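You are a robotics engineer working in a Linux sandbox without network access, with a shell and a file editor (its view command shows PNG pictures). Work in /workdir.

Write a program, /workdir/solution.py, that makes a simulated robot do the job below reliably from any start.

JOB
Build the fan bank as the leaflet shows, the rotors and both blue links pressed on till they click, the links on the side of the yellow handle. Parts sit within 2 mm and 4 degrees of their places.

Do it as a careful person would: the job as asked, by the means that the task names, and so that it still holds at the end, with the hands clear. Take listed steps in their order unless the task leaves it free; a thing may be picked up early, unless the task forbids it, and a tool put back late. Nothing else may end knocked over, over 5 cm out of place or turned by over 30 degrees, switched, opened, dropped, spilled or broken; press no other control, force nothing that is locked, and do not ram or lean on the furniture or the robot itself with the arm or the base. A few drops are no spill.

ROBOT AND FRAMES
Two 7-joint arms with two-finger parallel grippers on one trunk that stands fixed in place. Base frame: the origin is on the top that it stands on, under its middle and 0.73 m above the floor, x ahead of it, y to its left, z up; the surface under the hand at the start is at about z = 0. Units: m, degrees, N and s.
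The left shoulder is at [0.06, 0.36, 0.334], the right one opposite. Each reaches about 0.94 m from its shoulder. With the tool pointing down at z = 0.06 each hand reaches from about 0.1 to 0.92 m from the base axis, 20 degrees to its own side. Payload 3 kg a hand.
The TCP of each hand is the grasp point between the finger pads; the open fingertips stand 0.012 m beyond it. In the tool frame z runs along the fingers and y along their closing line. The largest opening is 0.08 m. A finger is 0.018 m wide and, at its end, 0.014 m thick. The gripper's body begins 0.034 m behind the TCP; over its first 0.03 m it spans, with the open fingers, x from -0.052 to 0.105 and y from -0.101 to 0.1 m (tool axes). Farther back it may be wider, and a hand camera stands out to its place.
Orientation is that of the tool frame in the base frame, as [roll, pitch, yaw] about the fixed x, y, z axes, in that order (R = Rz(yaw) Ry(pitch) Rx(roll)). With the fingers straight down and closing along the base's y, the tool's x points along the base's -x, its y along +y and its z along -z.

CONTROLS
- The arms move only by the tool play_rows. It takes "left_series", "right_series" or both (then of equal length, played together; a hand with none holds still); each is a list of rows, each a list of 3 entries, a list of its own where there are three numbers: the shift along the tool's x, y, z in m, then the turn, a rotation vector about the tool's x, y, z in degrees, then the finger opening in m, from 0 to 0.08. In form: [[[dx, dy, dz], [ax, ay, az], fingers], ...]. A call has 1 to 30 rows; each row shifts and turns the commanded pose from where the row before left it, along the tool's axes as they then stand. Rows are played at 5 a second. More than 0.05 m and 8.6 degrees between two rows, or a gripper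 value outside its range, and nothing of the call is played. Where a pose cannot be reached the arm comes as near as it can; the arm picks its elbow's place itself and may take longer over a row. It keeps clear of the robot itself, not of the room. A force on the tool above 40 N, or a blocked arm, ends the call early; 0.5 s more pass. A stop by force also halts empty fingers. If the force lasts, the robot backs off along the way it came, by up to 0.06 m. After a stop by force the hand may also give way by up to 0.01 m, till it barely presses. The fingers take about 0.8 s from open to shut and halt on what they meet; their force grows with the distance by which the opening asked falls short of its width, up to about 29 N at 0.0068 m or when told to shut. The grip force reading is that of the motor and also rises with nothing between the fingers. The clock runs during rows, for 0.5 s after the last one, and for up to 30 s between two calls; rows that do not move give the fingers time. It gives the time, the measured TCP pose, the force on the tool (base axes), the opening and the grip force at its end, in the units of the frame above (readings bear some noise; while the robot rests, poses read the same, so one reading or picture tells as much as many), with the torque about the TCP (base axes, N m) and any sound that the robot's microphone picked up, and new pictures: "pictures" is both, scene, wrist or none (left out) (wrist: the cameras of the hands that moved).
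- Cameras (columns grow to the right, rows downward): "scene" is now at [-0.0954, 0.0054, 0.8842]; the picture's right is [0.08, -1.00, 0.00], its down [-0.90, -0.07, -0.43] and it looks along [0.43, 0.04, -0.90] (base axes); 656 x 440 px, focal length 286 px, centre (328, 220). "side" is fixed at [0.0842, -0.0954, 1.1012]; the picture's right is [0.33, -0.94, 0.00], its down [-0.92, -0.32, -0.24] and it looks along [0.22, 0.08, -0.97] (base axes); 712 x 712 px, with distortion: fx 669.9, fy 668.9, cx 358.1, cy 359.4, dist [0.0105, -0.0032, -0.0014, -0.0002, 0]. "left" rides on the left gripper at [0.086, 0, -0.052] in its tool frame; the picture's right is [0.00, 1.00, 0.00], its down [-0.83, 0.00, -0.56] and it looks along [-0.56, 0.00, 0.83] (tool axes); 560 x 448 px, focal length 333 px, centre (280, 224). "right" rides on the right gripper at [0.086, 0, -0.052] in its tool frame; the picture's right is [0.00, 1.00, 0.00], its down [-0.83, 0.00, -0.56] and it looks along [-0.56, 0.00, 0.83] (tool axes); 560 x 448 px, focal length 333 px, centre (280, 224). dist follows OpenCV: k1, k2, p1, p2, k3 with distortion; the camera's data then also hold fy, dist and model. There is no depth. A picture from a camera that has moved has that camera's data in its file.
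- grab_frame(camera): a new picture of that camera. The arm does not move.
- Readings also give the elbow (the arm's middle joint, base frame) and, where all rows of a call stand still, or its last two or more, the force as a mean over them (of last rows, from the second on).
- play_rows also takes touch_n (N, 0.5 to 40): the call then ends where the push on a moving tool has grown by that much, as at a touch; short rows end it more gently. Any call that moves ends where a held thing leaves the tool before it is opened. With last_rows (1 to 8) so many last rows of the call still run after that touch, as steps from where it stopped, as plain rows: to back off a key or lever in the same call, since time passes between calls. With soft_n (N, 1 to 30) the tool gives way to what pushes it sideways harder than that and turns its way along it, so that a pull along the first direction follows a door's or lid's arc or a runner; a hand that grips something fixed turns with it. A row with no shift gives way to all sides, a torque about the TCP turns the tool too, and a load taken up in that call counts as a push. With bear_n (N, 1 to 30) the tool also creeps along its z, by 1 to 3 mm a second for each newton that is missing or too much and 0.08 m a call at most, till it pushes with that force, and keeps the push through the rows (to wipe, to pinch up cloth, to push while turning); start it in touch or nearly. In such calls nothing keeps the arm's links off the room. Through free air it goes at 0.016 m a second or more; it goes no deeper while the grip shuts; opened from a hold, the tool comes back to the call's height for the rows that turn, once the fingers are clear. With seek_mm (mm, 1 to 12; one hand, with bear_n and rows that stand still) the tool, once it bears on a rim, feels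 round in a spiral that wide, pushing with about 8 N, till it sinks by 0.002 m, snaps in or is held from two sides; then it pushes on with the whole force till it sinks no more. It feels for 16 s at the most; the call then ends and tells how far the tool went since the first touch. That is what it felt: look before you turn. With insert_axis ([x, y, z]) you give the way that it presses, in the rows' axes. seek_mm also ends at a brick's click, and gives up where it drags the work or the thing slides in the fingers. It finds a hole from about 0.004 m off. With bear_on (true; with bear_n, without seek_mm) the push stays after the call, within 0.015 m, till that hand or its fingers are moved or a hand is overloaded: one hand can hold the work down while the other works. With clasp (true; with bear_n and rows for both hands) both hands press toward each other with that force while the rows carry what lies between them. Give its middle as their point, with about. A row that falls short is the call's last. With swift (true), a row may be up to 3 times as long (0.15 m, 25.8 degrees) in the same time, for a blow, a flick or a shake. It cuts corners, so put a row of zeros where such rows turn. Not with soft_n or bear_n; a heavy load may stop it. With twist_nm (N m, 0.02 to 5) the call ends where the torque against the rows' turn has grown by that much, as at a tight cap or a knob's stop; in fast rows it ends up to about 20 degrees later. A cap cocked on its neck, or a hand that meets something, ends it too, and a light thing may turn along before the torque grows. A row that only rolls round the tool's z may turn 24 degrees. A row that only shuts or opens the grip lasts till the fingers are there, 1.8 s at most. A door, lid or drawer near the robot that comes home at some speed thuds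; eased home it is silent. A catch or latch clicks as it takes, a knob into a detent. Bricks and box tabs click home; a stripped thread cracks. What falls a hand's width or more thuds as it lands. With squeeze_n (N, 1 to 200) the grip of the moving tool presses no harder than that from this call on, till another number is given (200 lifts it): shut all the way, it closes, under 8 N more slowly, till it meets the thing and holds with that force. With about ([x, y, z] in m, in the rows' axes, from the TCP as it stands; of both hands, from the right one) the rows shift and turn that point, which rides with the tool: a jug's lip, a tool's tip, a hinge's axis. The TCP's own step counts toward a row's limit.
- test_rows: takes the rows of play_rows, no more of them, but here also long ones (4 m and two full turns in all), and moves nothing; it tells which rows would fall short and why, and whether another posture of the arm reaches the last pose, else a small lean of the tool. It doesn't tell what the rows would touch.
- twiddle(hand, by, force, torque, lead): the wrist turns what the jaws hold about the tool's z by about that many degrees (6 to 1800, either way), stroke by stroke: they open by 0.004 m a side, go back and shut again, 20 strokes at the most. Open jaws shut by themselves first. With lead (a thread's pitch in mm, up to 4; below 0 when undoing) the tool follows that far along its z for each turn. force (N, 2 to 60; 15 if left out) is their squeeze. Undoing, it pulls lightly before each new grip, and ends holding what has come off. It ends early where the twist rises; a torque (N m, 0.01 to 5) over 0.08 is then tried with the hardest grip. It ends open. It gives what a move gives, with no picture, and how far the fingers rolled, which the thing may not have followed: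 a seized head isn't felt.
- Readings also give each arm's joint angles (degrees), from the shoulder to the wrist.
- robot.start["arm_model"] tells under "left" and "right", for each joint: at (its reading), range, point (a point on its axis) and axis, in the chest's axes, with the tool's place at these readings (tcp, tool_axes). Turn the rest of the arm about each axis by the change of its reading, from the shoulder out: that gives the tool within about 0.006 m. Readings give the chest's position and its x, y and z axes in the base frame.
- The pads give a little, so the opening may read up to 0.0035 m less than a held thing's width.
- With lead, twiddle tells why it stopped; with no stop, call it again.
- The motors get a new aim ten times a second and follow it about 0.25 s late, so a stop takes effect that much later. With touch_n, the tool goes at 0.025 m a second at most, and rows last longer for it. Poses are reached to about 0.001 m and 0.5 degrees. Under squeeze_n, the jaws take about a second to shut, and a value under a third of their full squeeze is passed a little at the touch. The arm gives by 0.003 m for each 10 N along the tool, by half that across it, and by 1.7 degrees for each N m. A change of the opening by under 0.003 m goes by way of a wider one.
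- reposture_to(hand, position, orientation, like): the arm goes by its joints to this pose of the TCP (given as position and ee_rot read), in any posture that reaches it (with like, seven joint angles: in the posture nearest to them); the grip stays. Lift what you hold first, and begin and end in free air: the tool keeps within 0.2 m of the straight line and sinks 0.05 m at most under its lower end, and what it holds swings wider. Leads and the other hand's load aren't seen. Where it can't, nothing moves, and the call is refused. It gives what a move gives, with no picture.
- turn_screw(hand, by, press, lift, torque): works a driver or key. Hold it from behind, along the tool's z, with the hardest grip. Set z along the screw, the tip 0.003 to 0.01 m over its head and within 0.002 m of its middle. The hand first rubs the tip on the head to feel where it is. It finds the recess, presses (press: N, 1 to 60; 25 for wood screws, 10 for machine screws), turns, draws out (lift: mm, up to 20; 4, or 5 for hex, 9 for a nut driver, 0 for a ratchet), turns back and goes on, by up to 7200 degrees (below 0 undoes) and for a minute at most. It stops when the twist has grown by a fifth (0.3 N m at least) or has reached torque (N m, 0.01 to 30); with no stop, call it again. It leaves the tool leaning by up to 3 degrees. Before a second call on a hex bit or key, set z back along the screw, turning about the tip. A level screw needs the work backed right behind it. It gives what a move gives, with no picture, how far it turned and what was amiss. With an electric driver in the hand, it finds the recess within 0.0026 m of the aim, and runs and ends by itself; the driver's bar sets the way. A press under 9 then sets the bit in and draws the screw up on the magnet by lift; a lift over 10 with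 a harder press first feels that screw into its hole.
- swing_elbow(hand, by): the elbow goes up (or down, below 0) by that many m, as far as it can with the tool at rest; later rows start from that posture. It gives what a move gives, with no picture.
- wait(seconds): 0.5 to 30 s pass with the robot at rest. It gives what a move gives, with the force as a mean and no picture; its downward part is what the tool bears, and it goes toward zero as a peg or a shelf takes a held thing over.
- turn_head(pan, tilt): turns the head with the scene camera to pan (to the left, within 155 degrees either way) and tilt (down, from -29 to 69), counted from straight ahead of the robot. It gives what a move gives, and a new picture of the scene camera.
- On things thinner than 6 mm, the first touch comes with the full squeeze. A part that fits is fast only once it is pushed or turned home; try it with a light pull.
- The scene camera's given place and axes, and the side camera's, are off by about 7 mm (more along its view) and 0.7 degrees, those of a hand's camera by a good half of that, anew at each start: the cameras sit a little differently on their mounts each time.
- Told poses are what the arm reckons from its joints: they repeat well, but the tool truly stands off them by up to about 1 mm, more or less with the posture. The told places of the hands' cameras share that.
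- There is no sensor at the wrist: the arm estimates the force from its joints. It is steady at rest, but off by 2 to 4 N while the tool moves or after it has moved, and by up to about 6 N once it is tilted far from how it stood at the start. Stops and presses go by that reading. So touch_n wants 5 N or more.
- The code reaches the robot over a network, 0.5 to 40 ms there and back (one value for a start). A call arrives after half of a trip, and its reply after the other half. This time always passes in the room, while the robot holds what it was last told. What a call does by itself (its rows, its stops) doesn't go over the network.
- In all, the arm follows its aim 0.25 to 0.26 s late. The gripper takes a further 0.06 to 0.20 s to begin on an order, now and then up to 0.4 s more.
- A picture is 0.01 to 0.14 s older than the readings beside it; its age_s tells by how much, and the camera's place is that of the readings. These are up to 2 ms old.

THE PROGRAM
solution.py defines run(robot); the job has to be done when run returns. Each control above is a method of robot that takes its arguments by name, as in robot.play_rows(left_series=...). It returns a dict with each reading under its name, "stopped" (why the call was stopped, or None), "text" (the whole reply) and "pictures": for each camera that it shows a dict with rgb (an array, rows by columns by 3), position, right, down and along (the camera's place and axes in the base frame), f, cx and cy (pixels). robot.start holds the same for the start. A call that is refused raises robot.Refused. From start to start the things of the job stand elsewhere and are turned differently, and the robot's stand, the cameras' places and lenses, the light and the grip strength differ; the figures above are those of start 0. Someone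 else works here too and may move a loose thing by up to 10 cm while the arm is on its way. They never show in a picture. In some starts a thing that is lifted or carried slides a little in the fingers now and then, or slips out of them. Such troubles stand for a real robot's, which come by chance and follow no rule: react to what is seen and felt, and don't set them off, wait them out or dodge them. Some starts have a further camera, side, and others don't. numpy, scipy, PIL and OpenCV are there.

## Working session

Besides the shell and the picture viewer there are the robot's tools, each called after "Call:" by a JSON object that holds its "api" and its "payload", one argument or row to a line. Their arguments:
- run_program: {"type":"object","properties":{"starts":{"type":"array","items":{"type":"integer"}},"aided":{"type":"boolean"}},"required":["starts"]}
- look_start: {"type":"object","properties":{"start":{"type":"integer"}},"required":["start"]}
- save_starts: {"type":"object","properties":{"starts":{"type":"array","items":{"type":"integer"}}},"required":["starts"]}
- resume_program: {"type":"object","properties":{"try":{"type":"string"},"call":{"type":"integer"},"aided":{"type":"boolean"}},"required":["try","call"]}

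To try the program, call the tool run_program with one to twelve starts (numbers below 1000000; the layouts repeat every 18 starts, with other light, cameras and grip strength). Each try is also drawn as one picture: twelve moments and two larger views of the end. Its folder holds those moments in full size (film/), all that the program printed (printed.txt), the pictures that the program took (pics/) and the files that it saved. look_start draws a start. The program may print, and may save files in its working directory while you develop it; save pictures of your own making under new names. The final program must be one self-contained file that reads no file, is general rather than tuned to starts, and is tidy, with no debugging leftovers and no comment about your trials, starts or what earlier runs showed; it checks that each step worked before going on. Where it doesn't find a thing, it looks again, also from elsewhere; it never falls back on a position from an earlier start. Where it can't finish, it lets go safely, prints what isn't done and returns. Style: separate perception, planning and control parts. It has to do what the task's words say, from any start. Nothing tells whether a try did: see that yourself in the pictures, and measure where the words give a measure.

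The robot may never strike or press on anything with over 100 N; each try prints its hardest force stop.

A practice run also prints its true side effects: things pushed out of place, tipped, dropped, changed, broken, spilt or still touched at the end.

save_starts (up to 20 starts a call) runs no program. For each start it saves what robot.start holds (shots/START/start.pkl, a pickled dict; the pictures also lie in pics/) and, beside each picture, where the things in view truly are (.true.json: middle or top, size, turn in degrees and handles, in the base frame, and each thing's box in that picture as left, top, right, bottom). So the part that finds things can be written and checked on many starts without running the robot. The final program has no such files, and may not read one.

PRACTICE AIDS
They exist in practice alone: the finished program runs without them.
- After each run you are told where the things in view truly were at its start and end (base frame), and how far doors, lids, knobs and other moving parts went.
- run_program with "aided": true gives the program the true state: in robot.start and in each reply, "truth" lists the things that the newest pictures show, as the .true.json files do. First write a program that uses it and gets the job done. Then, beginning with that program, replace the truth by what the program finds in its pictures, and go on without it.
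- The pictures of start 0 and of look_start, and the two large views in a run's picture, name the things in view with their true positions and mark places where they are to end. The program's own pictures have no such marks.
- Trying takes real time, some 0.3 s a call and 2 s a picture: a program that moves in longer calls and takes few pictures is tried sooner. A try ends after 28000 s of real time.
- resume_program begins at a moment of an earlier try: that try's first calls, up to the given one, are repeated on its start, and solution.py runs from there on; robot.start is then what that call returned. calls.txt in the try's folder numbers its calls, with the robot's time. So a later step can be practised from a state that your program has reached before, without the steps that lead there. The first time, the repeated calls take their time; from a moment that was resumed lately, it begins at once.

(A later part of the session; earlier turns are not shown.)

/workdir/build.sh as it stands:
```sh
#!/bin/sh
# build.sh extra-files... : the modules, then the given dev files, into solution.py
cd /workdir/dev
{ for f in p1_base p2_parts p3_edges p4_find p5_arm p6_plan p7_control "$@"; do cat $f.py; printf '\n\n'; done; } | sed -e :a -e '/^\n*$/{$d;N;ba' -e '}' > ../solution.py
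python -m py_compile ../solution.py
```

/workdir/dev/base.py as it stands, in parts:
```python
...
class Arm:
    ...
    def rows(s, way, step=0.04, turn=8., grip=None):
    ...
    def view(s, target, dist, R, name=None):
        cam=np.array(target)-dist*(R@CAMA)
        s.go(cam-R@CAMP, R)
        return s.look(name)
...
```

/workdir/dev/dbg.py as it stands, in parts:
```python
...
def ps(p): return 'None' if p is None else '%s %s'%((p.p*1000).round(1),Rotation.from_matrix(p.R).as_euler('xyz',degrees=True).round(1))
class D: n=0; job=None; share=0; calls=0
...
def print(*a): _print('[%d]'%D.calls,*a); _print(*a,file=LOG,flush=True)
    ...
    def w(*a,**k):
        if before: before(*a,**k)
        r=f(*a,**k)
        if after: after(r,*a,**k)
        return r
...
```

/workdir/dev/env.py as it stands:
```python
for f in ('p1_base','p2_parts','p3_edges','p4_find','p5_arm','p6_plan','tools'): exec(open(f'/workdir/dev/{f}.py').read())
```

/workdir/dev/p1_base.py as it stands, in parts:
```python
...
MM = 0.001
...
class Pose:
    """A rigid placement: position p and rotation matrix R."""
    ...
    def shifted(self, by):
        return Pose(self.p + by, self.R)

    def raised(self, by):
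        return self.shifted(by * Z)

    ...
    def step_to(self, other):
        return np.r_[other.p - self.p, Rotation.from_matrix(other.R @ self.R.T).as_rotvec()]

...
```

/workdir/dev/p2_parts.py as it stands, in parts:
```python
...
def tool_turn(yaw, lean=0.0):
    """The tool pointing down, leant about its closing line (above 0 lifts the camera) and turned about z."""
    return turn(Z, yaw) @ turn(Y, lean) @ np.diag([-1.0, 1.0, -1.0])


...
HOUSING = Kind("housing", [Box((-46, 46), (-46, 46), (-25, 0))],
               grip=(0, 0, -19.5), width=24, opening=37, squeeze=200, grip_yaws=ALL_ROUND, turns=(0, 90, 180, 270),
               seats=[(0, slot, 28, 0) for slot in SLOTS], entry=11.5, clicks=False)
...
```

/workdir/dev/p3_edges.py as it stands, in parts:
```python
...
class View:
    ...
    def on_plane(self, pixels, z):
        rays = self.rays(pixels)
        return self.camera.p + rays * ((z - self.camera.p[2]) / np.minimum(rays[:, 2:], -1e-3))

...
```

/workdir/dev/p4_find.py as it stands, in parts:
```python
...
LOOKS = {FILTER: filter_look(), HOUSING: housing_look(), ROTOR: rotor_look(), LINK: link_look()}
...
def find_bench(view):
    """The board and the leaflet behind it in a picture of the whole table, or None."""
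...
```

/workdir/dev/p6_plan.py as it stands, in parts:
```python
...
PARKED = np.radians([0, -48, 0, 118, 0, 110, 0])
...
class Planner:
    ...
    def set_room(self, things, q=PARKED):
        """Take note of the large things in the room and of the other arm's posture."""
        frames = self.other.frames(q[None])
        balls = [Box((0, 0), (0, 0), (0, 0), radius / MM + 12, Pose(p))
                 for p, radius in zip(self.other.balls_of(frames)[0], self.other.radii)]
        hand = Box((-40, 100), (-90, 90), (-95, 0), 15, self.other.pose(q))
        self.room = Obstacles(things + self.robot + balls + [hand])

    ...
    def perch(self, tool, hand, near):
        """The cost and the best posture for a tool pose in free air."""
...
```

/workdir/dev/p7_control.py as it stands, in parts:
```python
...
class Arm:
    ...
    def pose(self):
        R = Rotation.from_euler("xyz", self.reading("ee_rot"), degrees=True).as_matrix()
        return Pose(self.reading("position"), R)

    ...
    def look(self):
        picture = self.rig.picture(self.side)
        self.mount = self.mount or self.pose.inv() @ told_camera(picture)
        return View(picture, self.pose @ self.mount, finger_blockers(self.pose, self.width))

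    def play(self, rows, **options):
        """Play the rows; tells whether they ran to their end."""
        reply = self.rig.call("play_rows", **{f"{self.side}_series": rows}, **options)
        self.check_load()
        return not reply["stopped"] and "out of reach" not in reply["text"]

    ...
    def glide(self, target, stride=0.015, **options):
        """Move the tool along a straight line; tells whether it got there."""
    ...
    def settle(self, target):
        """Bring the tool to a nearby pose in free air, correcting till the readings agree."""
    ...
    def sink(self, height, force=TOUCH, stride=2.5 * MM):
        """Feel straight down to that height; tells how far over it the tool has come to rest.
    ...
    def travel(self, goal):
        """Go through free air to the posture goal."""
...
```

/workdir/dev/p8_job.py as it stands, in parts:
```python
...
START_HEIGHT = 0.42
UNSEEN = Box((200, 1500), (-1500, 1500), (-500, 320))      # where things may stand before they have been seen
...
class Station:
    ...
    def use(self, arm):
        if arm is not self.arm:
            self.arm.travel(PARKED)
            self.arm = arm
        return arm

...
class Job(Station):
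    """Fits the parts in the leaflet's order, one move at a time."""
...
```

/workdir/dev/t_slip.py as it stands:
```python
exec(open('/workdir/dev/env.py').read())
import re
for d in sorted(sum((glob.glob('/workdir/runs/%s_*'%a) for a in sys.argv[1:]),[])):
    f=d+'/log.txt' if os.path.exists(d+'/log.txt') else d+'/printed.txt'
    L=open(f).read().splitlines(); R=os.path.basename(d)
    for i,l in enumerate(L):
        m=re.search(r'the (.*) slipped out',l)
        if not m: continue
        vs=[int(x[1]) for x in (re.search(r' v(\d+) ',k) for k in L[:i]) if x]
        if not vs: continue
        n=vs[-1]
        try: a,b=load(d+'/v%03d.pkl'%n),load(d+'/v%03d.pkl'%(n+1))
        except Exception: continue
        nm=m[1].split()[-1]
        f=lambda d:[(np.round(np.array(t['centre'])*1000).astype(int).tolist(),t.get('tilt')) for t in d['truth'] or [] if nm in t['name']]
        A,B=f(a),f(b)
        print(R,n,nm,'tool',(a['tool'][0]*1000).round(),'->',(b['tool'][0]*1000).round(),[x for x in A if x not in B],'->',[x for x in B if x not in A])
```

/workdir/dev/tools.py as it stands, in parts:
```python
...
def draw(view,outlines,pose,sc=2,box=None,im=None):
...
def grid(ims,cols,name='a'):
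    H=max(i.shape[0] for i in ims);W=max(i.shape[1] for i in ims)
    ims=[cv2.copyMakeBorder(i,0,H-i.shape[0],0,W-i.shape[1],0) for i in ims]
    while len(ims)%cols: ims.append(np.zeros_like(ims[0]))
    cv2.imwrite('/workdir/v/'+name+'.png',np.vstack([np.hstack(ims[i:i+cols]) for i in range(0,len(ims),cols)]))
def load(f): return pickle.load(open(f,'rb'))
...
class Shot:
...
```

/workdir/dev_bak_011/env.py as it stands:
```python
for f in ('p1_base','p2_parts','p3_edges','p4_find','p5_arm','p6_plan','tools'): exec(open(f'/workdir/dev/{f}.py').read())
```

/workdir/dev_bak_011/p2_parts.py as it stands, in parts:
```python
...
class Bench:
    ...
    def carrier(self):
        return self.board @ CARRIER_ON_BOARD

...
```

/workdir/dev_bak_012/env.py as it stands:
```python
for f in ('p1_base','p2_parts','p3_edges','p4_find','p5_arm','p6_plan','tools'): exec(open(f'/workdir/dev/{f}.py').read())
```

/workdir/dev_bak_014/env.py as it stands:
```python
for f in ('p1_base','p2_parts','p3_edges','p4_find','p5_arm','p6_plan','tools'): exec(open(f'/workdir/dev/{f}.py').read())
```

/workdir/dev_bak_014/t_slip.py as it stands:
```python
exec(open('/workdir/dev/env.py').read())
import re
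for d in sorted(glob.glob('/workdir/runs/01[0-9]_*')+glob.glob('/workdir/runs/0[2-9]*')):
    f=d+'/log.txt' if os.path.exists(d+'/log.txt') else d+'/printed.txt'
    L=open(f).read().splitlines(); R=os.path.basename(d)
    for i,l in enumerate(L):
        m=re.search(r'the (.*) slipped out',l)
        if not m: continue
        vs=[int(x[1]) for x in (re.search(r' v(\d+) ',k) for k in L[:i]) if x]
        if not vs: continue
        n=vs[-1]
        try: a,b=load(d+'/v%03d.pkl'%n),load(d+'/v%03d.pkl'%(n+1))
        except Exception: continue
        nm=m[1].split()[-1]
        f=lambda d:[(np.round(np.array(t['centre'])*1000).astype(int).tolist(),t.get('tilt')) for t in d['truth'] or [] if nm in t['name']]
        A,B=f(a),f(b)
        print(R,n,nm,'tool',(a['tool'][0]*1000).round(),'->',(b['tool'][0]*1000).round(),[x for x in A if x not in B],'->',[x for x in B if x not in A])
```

```bash
cd /workdir && grep -h "!" runs/017_start207/log.txt | grep -v snap | cut -c1-250; cat > dev/t_x.py <<'EOF'
exec(open('/workdir/dev/env.py').read())
R='017_start207'; ims=[]
for n in (34,35,36,54,56,57,59,60):
    s=Shot(R,n); nx=Shot(R,n+1); h=nx.load.pose; k=s.load.kind; look=LOOKS[k]
    T=[t for t in s.d['truth'] or [] if k.name in t['name']]; w=s.tool@h
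    t=min(T,key=lambda t:np.linalg.norm(w.p-t['centre'])) if T else None
    print(n,'tool',ps(s.tool),'hold',ps(h),'mid',w((0,0,-0.0125 if k is HOUSING else -0.010))*1000,'tilt %.1f'%w.tilt,t and (t['centre'],t['tilt']))
    ims.append(draw(s.view,look.held,w@look.pivot,1))
grid(ims,4)
EOF
python dev/t_x.py
```

```text
[389 424s]    ! reposture_to stopped (left hand): the held thing left the tool; the commanded pose is now the measured one
[605 656s]    ! play_rows stopped in row 10 (right hand): the force on the tool passed its limit at 40 N (the readings are from after the stop); the commanded pose is now the measured one
34 tool [264.9 352.6  96.2] [179.8   9.3 -43.6] hold [-0.2 -0.2 -5.8] [ 171.8   -4.7 -119.6] mid [265.61 352.22  89.47] tilt 0.3 ([0.265, 0.352, 0.09], 0)
35 tool [300.7  79.4  94.9] [-179.7    9.4 -120. ] hold [-0.2 -0.3 -5.5] [ 171.9   -4.9 -120.1] mid [300.6   78.67  87.84] tilt 0.2 ([0.3, 0.079, 0.088], 0)
36 tool [300.6  78.4  95.6] [ 179.7    9.1 -120.9] hold [-2.3  0.3 -5.1] [ 163.2   -6.2 -115.2] mid [300.38  77.98  88.65] tilt 8.8 ([0.3, 0.079, 0.089], 9)
54 tool [ 405.8 -349.3  100.9] [180.   -0.1 119.7] hold [-0.6  0.1 10.8] [179.9   0.5 119.7] mid [ 406.22 -349.77   80.06] tilt 0.4 ([0.406, -0.349, 0.081], 1)
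56 tool [299.3  79.6  80.2] [-179.6   -0.7  149.8] hold [-0.6  0.2 10.9] [179.9   0.5 119.7] mid [299.68  79.47  59.33] tilt 0.4 ([0.299, 0.08, 0.06], 0)
57 tool [298.8  79.6 107. ] [-179.9   -0.3  149.8] hold [-1.4  0.1 11.5] [-171.2   -5.2  119. ] mid [298.39  79.86  85.7 ] tilt 10.5 ([0.297, 0.08, 0.087], 11)
59 tool [296.3  80.8  81.6] [179.7  10.1 149.2] hold [-1.3  0.  11.4] [-171.2   -5.3  119. ] mid [299.19  79.19  60.61] tilt 0.1 ([0.298, 0.08, 0.062], 1)
60 tool [296.1  80.9 107.4] [179.9  10.4 149.3] hold [-2.4  0.1 12. ] [-162.8  -10.8  117.3] mid [298.46  79.39  86.14] tilt 9.9 ([0.296, 0.081, 0.087], 10)
```

View /workdir/v/a.png

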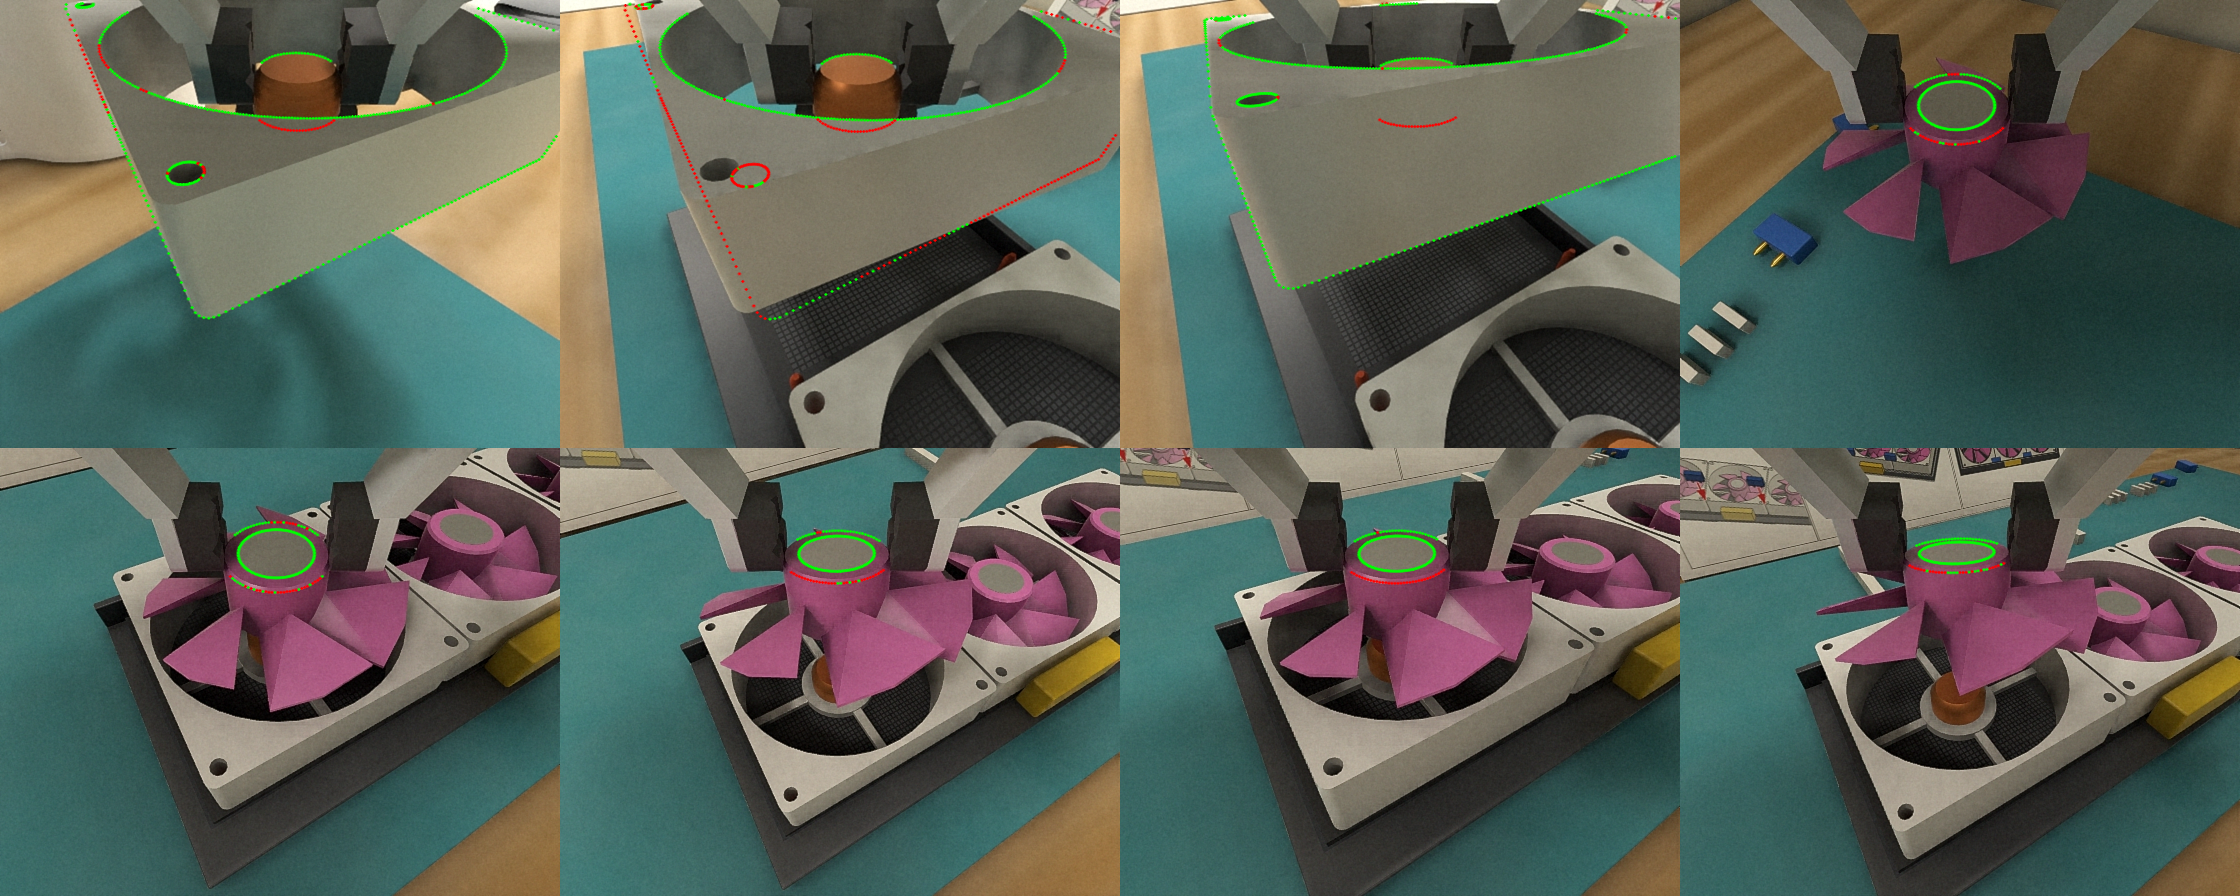

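```bash
cd /workdir && grep -n -B12 -A8 "passed its limit" runs/017_start207/log.txt | cut -c1-190; echo; awk -F'[][ ]' '$2>=470 && $2<=690 || $0 !~ /^\[/' runs/017_start200/log.txt | grep -v "sink to" | cut -c1-170
```

```text
213-[563 608s] PLAN link [ 494.6 -388.3   18.5] [ 90.   -0.  159.2] right cost 3.4 lean -31 open 37 stand [ 86  61 -72 137  42  51  91]
214-[572 622s]   v91 measure link [ 493.4 -389.5   18.4] [ 90.    0.  159.1] d[-1.2 -1.2 -0.2] [-0. -0. -0.] 0.85   TRUE [ 495. -386.   19.] y159.0 t90
215-[577 627s]     sink to 41.3 F7 left 0.1 F [-1.4  0.2  0.7]
216-[578 627s]   v92 follow link [ 493.5 -389.9   18.5] [ 90.    0.  160.8] d[ 0.  -0.4  0.1] [ 0.  -0.   1.7] 0.63   TRUE [ 495. -386.   19.] y159.0 t90
217-[583 631s]     sink to 30.1 F7 left -0.4 F [-0.9 -0.5  1.4]
218-[584 633s]     grasp True 25.5 9.5
219-[586 635s]   v93 hold d[0.2 0.  0.3] [-0.1  1.4  0.1] 0.96
220-[594 645s]   v94 hold d[0.1 0.  0.2] [-1.5 -0.2  0.9] 0.82
221-[594 645s]   v94 stand d[0.1 0.  0. ] [-0.1 -0.   0.1] 0.72
222-[599 650s]     sink to 47.1 F7 left -0.0 F [ 1.5 -3.1  2.9]
223-[600 650s]   v95 hold d[0.  0.  0.1] [ 0.1 -0.6 -0.2] 0.82
224-[600 650s]   v95 stand d[0.1 0.1 0. ] [ 0. -0.  0.] 0.83
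225:[605 656s]    ! play_rows stopped in row 10 (right hand): the force on the tool passed its limit at 40 N (the readings are from after the stop); the commanded pose is now the measured on
226-[606 657s]     sink to 31.6 F7 left 5.5 F [ 1.7 -3.4  2.5]
227-[612 665s] v96 stock L(463,-209,21/t0)
228-[612 665s] PLAN link [ 463.9 -209.4   22. ] [  0.   -0.  -88.4] right cost 0.4 lean 0 open 37 seat [ 20  10   0 150   0  19  19]
229-[616 669s]   v97 measure link [ 464.  -209.5   22. ] [ -0.    0.  -88.4] d[ 0.1 -0.1 -0. ] [0. 0. 0.] 0.90   TRUE [ 464. -209.   25.] y92.0 t0
230-[617 671s]     sink to 50.5 F7 left 0.1 F [-0.1 -1.6  1.4]
231-[618 671s]   v98 follow link [ 463.6 -209.5   21.8] [ -0.1   0.  -87.9] d[-0.3 -0.  -0.2] [0.  0.  0.4] 0.84   TRUE [ 464. -209.   25.] y92.0 t0
232-[623 676s]     sink to 36.3 F7 left 0.3 F [ 0.7 -0.1  1.6]
233-[624 678s]     grasp True 25.8 8.0

the housing slipped out of the fingers
[475 539s]   v79 follow link [ 207.9 -501.9    6.8] [  0.   -0.  -86.5] d[ 0.7  0.  -0.3] [-0.  -0.  -0.1] 0.93   TRUE [ 207. -502.   10.] y93.0 t0
[481 545s]     grasp True 25.4 8.1
[483 547s]   v80 hold d[-0.  -0.2  0.2] [0.2 1.1 0.1] 0.98
[486 552s]    ! reposture_to heard: thud | stopped (right hand): the held thing left the tool; the commanded pose is now the measured one
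the link slipped out of the fingers
[493 560s] v81 stock L(535,-372,12/t90)
[497 564s] v82 stock L(535,-372,13/t90)
[497 564s] PLAN link [ 535.8 -372.1   13. ] [114.   90.   -7.2] right cost 3.7 lean 15 open 20 spot [-16  15  14 145  35  17  85]
[501 572s]   v83 measure link [ 535.7 -372.3   13. ] [ -23.9   90.  -145.1] d[-0.1 -0.2 -0. ] [-0.  0.  0.] 0.86   TRUE [ 534. -375.   13.] y-133.0 t90
[507 578s]   v84 follow link [ 535.7 -371.9   13. ] [ 61.1  89.9 -60.4] d[ 0.   0.3 -0. ] [-0.1 -0.1 -0.3] 0.89   TRUE [ 534. -375.   13.] y-133.0 t90
[513 584s]     grasp True 8.4 18.2
[515 586s]   v85 hold d[-0.2  0.1 -0.1] [-0.1 -0.7  0.3] 0.93
there is no way to set the link down
[516 586s]   v86 hold d[-0.1  0.   0. ] [ 0.  -0.2 -0. ] 0.92
there is no way to set the link down
[517 586s]   v87 hold d[-0. -0.  0.] [-0.1  0.1 -0.1] 0.91
there is no way to set the link down
[518 586s]   v88 hold d[-0.  0.  0.] [ 0.1 -0.1 -0. ] 0.92
[521 588s]   v89 hold d[-0.  0.  0.] [ 0.1  0.1 -0. ] 0.90
[527 595s]   v90 hold d[-0.   0.   0.1] [ 0.  -0.2 -0.3] 0.87
[539 607s] v91 stock L(535,-371,13/t89)
[539 607s] PLAN link [ 535.6 -371.4   13. ] [ 59.9  90.  -61.9] right cost 3.8 lean 15 open 20 spot [ -8  15   7 144  39  18  84]
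[543 615s]   v92 measure link [ 535.9 -371.4   13. ] [ -52.5   90.  -173.8] d[ 0.3 -0.  -0. ] [0.  0.  0.5] 0.92   TRUE [ 534. -374.   13.] y-122.0 t90
[549 620s]   v93 follow link [ 535.8 -371.4   13. ] [-64.9  89.9 173.1] d[-0.1  0.1  0. ] [ 0.   0.  -0.8] 0.89   TRUE [ 534. -374.   13.] y-122.0 t90
[555 627s]     grasp True 8.5 15.9
[557 629s]   v94 hold d[ 0.2 -0.2  0.3] [ 0.6 -1.  -0.2] 0.91
[561 634s]   v95 hold d[ 0.  -0.2 -0.1] [ 0.2 -0.  -0.4] 0.98
[567 640s]   v96 hold d[ 0.1 -0.   0.1] [-0.  -0.2  0.1] 0.99
[578 651s] v97 stock L(339,-364,26/t175)
[578 651s] PLAN link [ 339.5 -364.    26.5] [176.    0.5 134.8] right cost 2.2 lean -15 open 37 spot [ -60   11   37  156 -141  -12   73]
[584 662s]   v98 measure link [ 339.5 -364.6   26.9] [-180.    -0.   135.1] d[-0.  -0.6  0.4] [-2.4  3.2  0.3] 0.89   TRUE [ 340. -364.   24.] y135.0 t180
[590 668s]   v99 follow link [ 339.3 -364.4   26.7] [-180.   -0.  135.] d[-0.2  0.2 -0.2] [-0.   0.  -0.1] 0.83   TRUE [ 340. -364.   24.] y135.0 t180
[596 675s]     grasp True 25.8 5.6
[598 677s]   v100 hold d[-0.2 -0.2 -0.2] [-0.2  0.8 -0.1] 0.94
[599 677s]    ! reposture_to refused: it found no way there; nothing moved
the right arm did not get through: refused: it found no way there; nothing moved
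[601 678s]   v101 hold d[-0.1 -0.  -0. ] [ 0.1  1.  -0. ] 0.96
[602 678s]    ! reposture_to refused: it found no way there; nothing moved
the right arm did not get through: refused: it found no way there; nothing moved
[604 680s]   v102 hold d[-0. -0.  0.] [-0.   0.6 -0. ] 0.96
[605 680s]    ! reposture_to refused: it found no way there; nothing moved
the right arm did not get through: refused: it found no way there; nothing moved
[607 681s]   v103 hold d[-0. -0.  0.] [0.1 0.5 0. ] 0.97
[610 683s]   v104 hold d[-0.1 -0.  -0. ] [ 0.2  0.6 -0.1] 0.96
[616 689s]   v105 hold d[-0.1 -0.  -0. ] [ 0.   0.9 -0. ] 0.81
[630 706s] v106 stock L(340,-363,26/t179)
[630 706s] PLAN link [ 340.3 -363.6   27. ] [180.    0.  135.1] right cost 2.6 lean -15 open 37 spot [ -59   10   32  159 -132  -12   61]
[636 718s]   v107 measure link [ 340.5 -363.8   26.9] [-180.    -0.   135.3] d[ 0.2 -0.2 -0.1] [-0.   0.   0.3] 0.89   TRUE [ 340. -363.   24.] y135.0 t180
[642 723s]   v108 follow link [ 340.5 -363.8   26.6] [-180.   -0.  135.] d[ 0.  -0.1 -0.3] [-0.   0.  -0.4] 0.86   TRUE [ 340. -363.   24.] y135.0 t180
[648 730s]     grasp True 25.7 8.2
[650 732s]   v109 hold d[-0.2 -0.1 -0. ] [-0.1  1.1  0. ] 0.96
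[655 739s]   v110 hold d[-0. -0. -0.] [-0.   0.5 -0.1] 0.90
[661 744s]   v111 hold d[-0.1 -0.2  0. ] [-0.1  0.  -0.2] 0.73
[672 756s] v112 stock L(338,-355,18/t90)
[672 756s] PLAN link [ 338.5 -355.7   18.5] [ 90.   -0.  -89.8] left cost 3.8 lean 0 open 37 spot [ 49  63  33  64 -33  62  83]
[681 773s]   v113 measure link [ 338.9 -355.6   18.5] [ 90.   -0.  -89.7] d[0.5 0.1 0. ] [0. 0. 0.] 0.91   TRUE [ 336. -355.   19.] y90.0 t90
[684 776s]   v114 follow link [ 338.9 -355.9   18.4] [ 90.1  -0.  -89.7] d[-0.1 -0.3 -0.1] [-0. -0. -0.] 0.83   TRUE [ 336. -355.   19.] y90.0 t90
[690 783s]     grasp True 25.7 7.2
The fan bank is built.
```

```bash
cd /workdir && sed -n 482,494p runs/017_start200/calls.txt; cat > dev/t_x.py <<'EOF'
exec(open('/workdir/dev/env.py').read())
for n in (80,81):
    s=Shot('017_start200',n); print(n,ps(s.tool),np.degrees(s.d['q']).round(), s.view.on_plane([[280,224]],0.0)*1000)
EOF
python dev/t_x.py; python dev/t_slip.py 017 | cut -c1-200; cat dev/t_plan.py; grep -n "PLAN link" runs/017_start200/log.txt | cut -c1-150
```

```text
482 546.9 s play_rows
483 547.0 s grab_frame
484 548.9 s reposture_to
485 550.5 s reposture_to
486 552.4 s reposture_to
487 553.5 s play_rows
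488 554.6 s play_rows
489 556.2 s reposture_to
490 557.6 s reposture_to
491 559.0 s reposture_to
492 559.7 s play_rows
493 559.8 s grab_frame
494 562.1 s reposture_to
80 [ 209.2 -501.3  104.3] [179.7   9.9   3.2] [-76.  10.  48. 157. 152. -28.  -4.] [[ 164.12 -507.79    0.  ]]
81 [ 507.1 -358.7  212.1] [-179.9  -16.8 -124.7] [-35.  -2.  39. 138. -15.  55. -41.] [[ 518.97 -336.22    0.  ]]
017_start200 29 housing tool [386. 178.  93.] -> [309.  51. 212.] [([386, 178, 89], 0)] -> [([367, 144, 27], 0)]
017_start200 80 link tool [ 209. -501.  104.] -> [ 507. -359.  212.] [([208, -501, 86], 0)] -> [([534, -375, 13], 90)]
017_start207 63 rotor tool [305.  82. 107.] -> [ 382. -341.  212.] [([303, 80, 87], 10)] -> [([412, -344, 24], 0)]
017_start208 28 housing tool [380. 179.  93.] -> [243. -46. 212.] [([381, 179, 88], 0)] -> [([347, 52, 40], 5)]
017_start210 41 rotor tool [300.  -9. 101.] -> [294.  11. 212.] [([300, -7, 79], 1)] -> [([300, -9, 38], 0)]
017_start210 73 link tool [ 465. -161.   97.] -> [ 445. -154.  212.] [] -> []
for f in ('p1_base','p2_parts','p3_edges','p5_arm','p6_plan','tools'): exec(open(f'/workdir/dev/{f}.py').read())
class A:
    def __init__(s,side,pl): s.side,s.planner,s.joints=side,pl,PARKED
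def setup(s):
    d=load(f'/workdir/shots/{s}/start.pkl'); T=truth(s); chest=Pose(d['chest position'],np.array(d['chest axes']).T)
    C={k:Chain(d['arm_model'][k],chest) for k in ('left','right')}
    B=[t for t in T if 'board' in t['name']][0]['centre']; L=[t for t in T if 'leaflet' in t['name']][0]['centre']
    bench=Bench(level([B[0],B[1],0.014]),level([L[0]-0.095-B[0],L[1]-B[1],0]))
    for t in T:
        c=np.array(t['centre'])
        if 'housing' in t['name']: bench.loose.append(Part(HOUSING,level([c[0],c[1],0.039],t['yaw'])))
        if 'rotor' in t['name']: bench.loose.append(Part(ROTOR,level(c+[0,0,0.010],t['yaw'])))
        if 'filter' in t['name']: P=level([c[0],c[1],0.026],t['yaw']+90); bench.loose.append(Part(FILTER,P@Pose([0.006,0,0])))
        if 'link' in t['name']:
            if t['tilt']: c[2]-=0.0005
            P=Pose(c,turn(Z,t['yaw'])@turn(X,t['tilt'])); bench.loose.append(Part(LINK,P@Pose([0,0,-0.003])))
    arms=[A('left',Planner(C['left'],C['right'])),A('right',Planner(C['right'],C['left']))]
    for a in arms: a.planner.set_room(bench.large_things())
    return bench,arms
if __name__=='__main__':
  for s in map(int,sys.argv[1:]):
    bench,arms=setup(s); line='%2d'%s; t0=time.time(); act=None
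    for kind in KINDS:
        line+=' '+kind.name.split()[-1][0].upper()+':'
        for it in range(8):
            if not bench.open_seats(kind): break
            part=bench.loose_of(kind)[0]; m=plan_move({a:0.3*(a is not act) for a in arms},bench,part)
            if not m.arm: line+=' NONE'; bench.loose.remove(part); bench.fitted.append((kind,bench.open_seats(kind)[0])); continue
            act=m.arm; c,g,q=choose_goal(m.arm.planner,bench,part,m.grip,m.goals,m.posture)
            tool=part.pose@m.grip.tool; lean=np.degrees(np.arcsin(tool.R[2,0]))
            line+=' %s%.1f'%(m.arm.side[0],m.cost)+('/%d'%round(lean) if abs(lean)>1 else '')+('*' if abs(m.posture[4])>1.8 else '')+{'seat':'','stand':'>st','spot':'>SPOT'}[g.place]
            if g.place=='seat': bench.loose.remove(part); bench.fitted.append((kind,g.index))
            else: part.pose=g.pose if g.place=='spot' else g.frame
    print(line,'%.0fs'%(time.time()-t0),flush=True)
141:[373 426s] PLAN link [ 361.6 -240.4   18.5] [90.   0.  50.1] left cost 3.6 lean -32 open 37 stand [  72   70  -29   45   35  102 -169]
155:[416 474s] PLAN link [ 415.5 -259.    22. ] [  0.   0. -90.] left cost 0.6 lean 0 open 37 seat [56 47  5 86 -5 48 63]
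174:[463 524s] PLAN link [ 207.2 -501.8    7. ] [ -0.   -0.  -86.9] right cost 4.9 lean -10 open 37 seat [-70  13  43 157 147 -26   1]
185:[497 564s] PLAN link [ 535.8 -372.1   13. ] [114.   90.   -7.2] right cost 3.7 lean 15 open 20 spot [-16  15  14 145  35  17  85]
203:[539 607s] PLAN link [ 535.6 -371.4   13. ] [ 59.9  90.  -61.9] right cost 3.8 lean 15 open 20 spot [ -8  15   7 144  39  18  84]
215:[578 651s] PLAN link [ 339.5 -364.    26.5] [176.    0.5 134.8] right cost 2.2 lean -15 open 37 spot [ -60   11   37  156 -141  -12   73]
236:[630 706s] PLAN link [ 340.3 -363.6   27. ] [180.    0.  135.1] right cost 2.6 lean -15 open 37 spot [ -59   10   32  159 -132  -12   61]
248:[672 756s] PLAN link [ 338.5 -355.7   18.5] [ 90.   -0.  -89.8] left cost 3.8 lean 0 open 37 spot [ 49  63  33  64 -33  62  83]
260:[714 809s] PLAN link [ 330.9 -355.9   18.5] [  90.     0.  -179.8] left cost 1.2 lean 45 open 37 stand [43 54 37 95 56 -7 88]
274:[755 852s] PLAN link [ 413.6 -260.2   22. ] [-0.  -0.  89.6] left cost 0.6 lean 9 open 37 seat [53 50  7 79  4 57 55]
```

```bash
cd /workdir && cat > dev/e9.py <<'EOF'
def run(robot):
    job=Job(robot); rng=np.random.default_rng(1)
    for arm in job.arms: arm.glide(arm.pose.raised(START_HEIGHT-arm.height),stride=0.03)
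    for arm,other in (job.arms,job.arms[::-1]):
        arm.planner.set_room([UNSEEN],other.joints); arm.travel(PARKED)
    job.find_bench(); b=job.bench
    def rows_to(arm,targets):
        P=arm.pose; rows=[]
        for T in targets:
            s=P.step_to(T); rows.append([(P.R.T@s[:3]).tolist(),np.degrees(P.R.T@s[3:]).tolist(),arm.opening]); P=T
        return arm.play(rows)
    E={m:[] for m in 'ABCD'}
    for arm in job.arms:
        job.use(arm)
        for y,yaw in ((-0.094,0),(0.094,60),(0,-90),(0.047,150)):
            low=Pose(b.carrier((-0.02,y,0.06)),tool_turn(yaw,0))
            c,q=arm.planner.perch(low.raised(0.06),arm.hand,arm.joints)
            if q is None or c>3: continue
            arm.travel(q)
            for m in 'ABCD':
                arm.settle(low.raised(0.06))
                arm.sink(low.p[2]+0.018,stride=5*MM)
                T=low.shifted(np.r_[rng.normal(size=2)*0.3*MM,0]); over=T.raised(0.018); n=0
                if m=='A': arm.settle(over)
                if m=='B': rows_to(arm,[over.raised(-1*MM)])
                if m in 'CD':
                    for n in range(1,4):
                        d=3*MM if m=='C' else 6*MM
                        rows_to(arm,[over.raised(d),over.raised(d),over.raised(d/2),over])
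                        e=arm.pose.step_to(over)
                        if np.hypot(*e[:2])<0.25*MM: break
                e0=T.step_to(arm.pose)[:2]*1000
                arm.sink(T.p[2],stride=1.5*MM)
                e=T.step_to(arm.pose); E[m].append([np.hypot(*e[:2])*1000,np.degrees(np.linalg.norm(e[3:]))])
                print(arm.side,y,yaw,m,n,e0.round(2),(e[:2]*1000).round(2),np.degrees(e[3:]).round(2))
    for m in E: print(m,np.mean(E[m],0),np.max(E[m],0))
EOF
./build.sh p8_job e9
```

```text
(no output)
```

Call:
{"api": "run_program", "payload": {
  "starts": [202],
  "aided": true
}}

```text
start 202: the program ran to its end; ended at 366 s after 273 calls; force stops 0; side effects: none; picture: runs/018_start202/film.png
truly, at the start (base frame, m): dust filter middle [0.446, -0.115, 0.032], turned -90.0 degrees; fan housing middle [0.248, 0.121, 0.027], turned -166.0 degrees; fan housing middle [0.253, 0.244, 0.027], turned 175.0 degrees; fan housing middle [0.451, 0.161, 0.027], turned -11.0 degrees; pink rotor middle [0.28, -0.34, 0.024], turned -90.0 degrees; pink rotor middle [0.28, -0.46, 0.024], turned -90.0 degrees; pink rotor middle [0.405, -0.45, 0.024], turned -90.0 degrees; blue link middle [0.5, -0.299, 0.019], turned -117.0 degrees; blue link middle [0.36, -0.337, 0.019], turned 11.0 degrees; fan leaflet middle [0.63, -0.115, 0.133], turned -90.0 degrees; teal work board middle [0.36, -0.115, 0.012], turned -90.0 degrees; fan carrier middle [0.296, -0.115, 0.024], turned -90.0 degrees
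truly, at the end (base frame, m): dust filter middle [0.446, -0.115, 0.032], turned -90.0 degrees; fan housing middle [0.248, 0.121, 0.027], turned -166.0 degrees; fan housing middle [0.253, 0.244, 0.027], turned 175.0 degrees; fan housing middle [0.451, 0.161, 0.027], turned -11.0 degrees; pink rotor middle [0.28, -0.34, 0.024], turned -90.0 degrees; pink rotor middle [0.28, -0.46, 0.024], turned -90.0 degrees; pink rotor middle [0.405, -0.45, 0.024], turned -90.0 degrees; blue link middle [0.5, -0.299, 0.019], turned -117.0 degrees; blue link middle [0.36, -0.337, 0.019], turned 11.0 degrees; fan carrier middle [0.296, -0.115, 0.024], turned -90.0 degrees; teal work board middle [0.36, -0.115, 0.012], turned -90.0 degrees; fan leaflet middle [0.63, -0.115, 0.133], turned -90.0 degrees
left -0.094 0 A 0 [-0.12 -0.14] [-0.22 -0.44] [-0.1  0.  -0.1]
left -0.094 0 B 0 [-0.72  0.6 ] [-0.22  0.3 ] [ 0.  -0.  -0.1]
left -0.094 0 C 3 [ 0.01 -0.33] [ 0.31 -0.03] [-0.   0.  -0.1]
left -0.094 0 D 3 [-0.06 -0.47] [-0.56  0.03] [-0.1  0.  -0.1]
left 0.094 60 A 0 [-0.42 -0.28] [-0.22 -0.28] [ 0.21 -0.24 -0.1 ]
left 0.094 60 B 0 [-0.21 -0.56] [-0.01  0.14] [ 0.22 -0.01  0.  ]
left 0.094 60 C 3 [0.42 0.16] [0.42 0.66] [0.05 0.09 0.  ]
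left 0.094 60 D 2 [-0.16  0.13] [ 0.34 -0.07] [0.14 0.04 0.  ]
left 0 -90 A 0 [ 0.13 -0.41] [ 0.13 -0.41] [-0.4 -0.2  0. ]
left 0 -90 B 0 [-0.53 -0.42] [ 0.37 -0.72] [0.2 0.2 0. ]
left 0 -90 C 3 [-0.47 -0.11] [-0.17  0.09] [ 0.1 -0.3 -0. ]
left 0 -90 D 1 [-0.05  0.11] [ 0.05 -0.29] [ 0.  -0.1  0.3]
left 0.047 150 A 0 [ 0.23 -0.53] [-0.27 -0.73] [-0.   0.  -0.3]
left 0.047 150 B 0 [-0.03  0.33] [0.07 0.13] [ 0.35 -0.2  -0.2 ]
left 0.047 150 C 3 [ 0.15 -0.46] [0.55 0.04] [-0.45  0.03 -0.3 ]
left 0.047 150 D 3 [0.38 0.24] [0.38 0.14] [0.41 0.11 0.2 ]
right 0.094 60 A 0 [0.01 0.09] [0.31 0.39] [ 0.04 -0.14 -0.  ]
right 0.094 60 B 0 [0.5  0.21] [0.2  0.21] [ 0.04 -0.14 -0.  ]
right 0.094 60 C 3 [-0.45  0.6 ] [0.05 1.  ] [ 0.11  0.4  -0.  ]
right 0.094 60 D 3 [ 0.14 -0.23] [0.74 0.47] [-0.  -0.   0.1]
right 0 -90 A 0 [-0.49  0.71] [-0.09  0.51] [-0.  -0.3 -0. ]
right 0 -90 B 0 [-0.34  0.49] [-0.04  0.29] [-0.3  0.4 -0.1]
right 0 -90 C 2 [0.07 0.18] [-0.33 -0.02] [-0.1 -0.2 -0.2]
right 0 -90 D 3 [ 0.13 -0.54] [-0.67 -0.54] [-0.3  0.2 -0.1]
right 0.047 150 A 0 [-0.36 -0.06] [-0.16  0.14] [ 0.14  0.04 -0.2 ]
right 0.047 150 B 0 [-0.38 -0.25] [ 0.02 -0.45] [-0.15 -0.26 -0.1 ]
right 0.047 150 C 1 [-0.    0.06] [0.4  0.16] [-0.02  0.36  0.  ]
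right 0.047 150 D 3 [-0.05 -0.27] [-0.65  0.03] [-0.04  0.14 -0.4 ]
A [0.46871573 0.27240252] [0.77490544 0.44721341]
B [0.35726851 0.28877411] [0.80650452 0.51010686]
C [0.51301467 0.30398306] [1.00291917 0.53890469]
D [0.57225313 0.28089482] [0.88260353 0.46870615]
```

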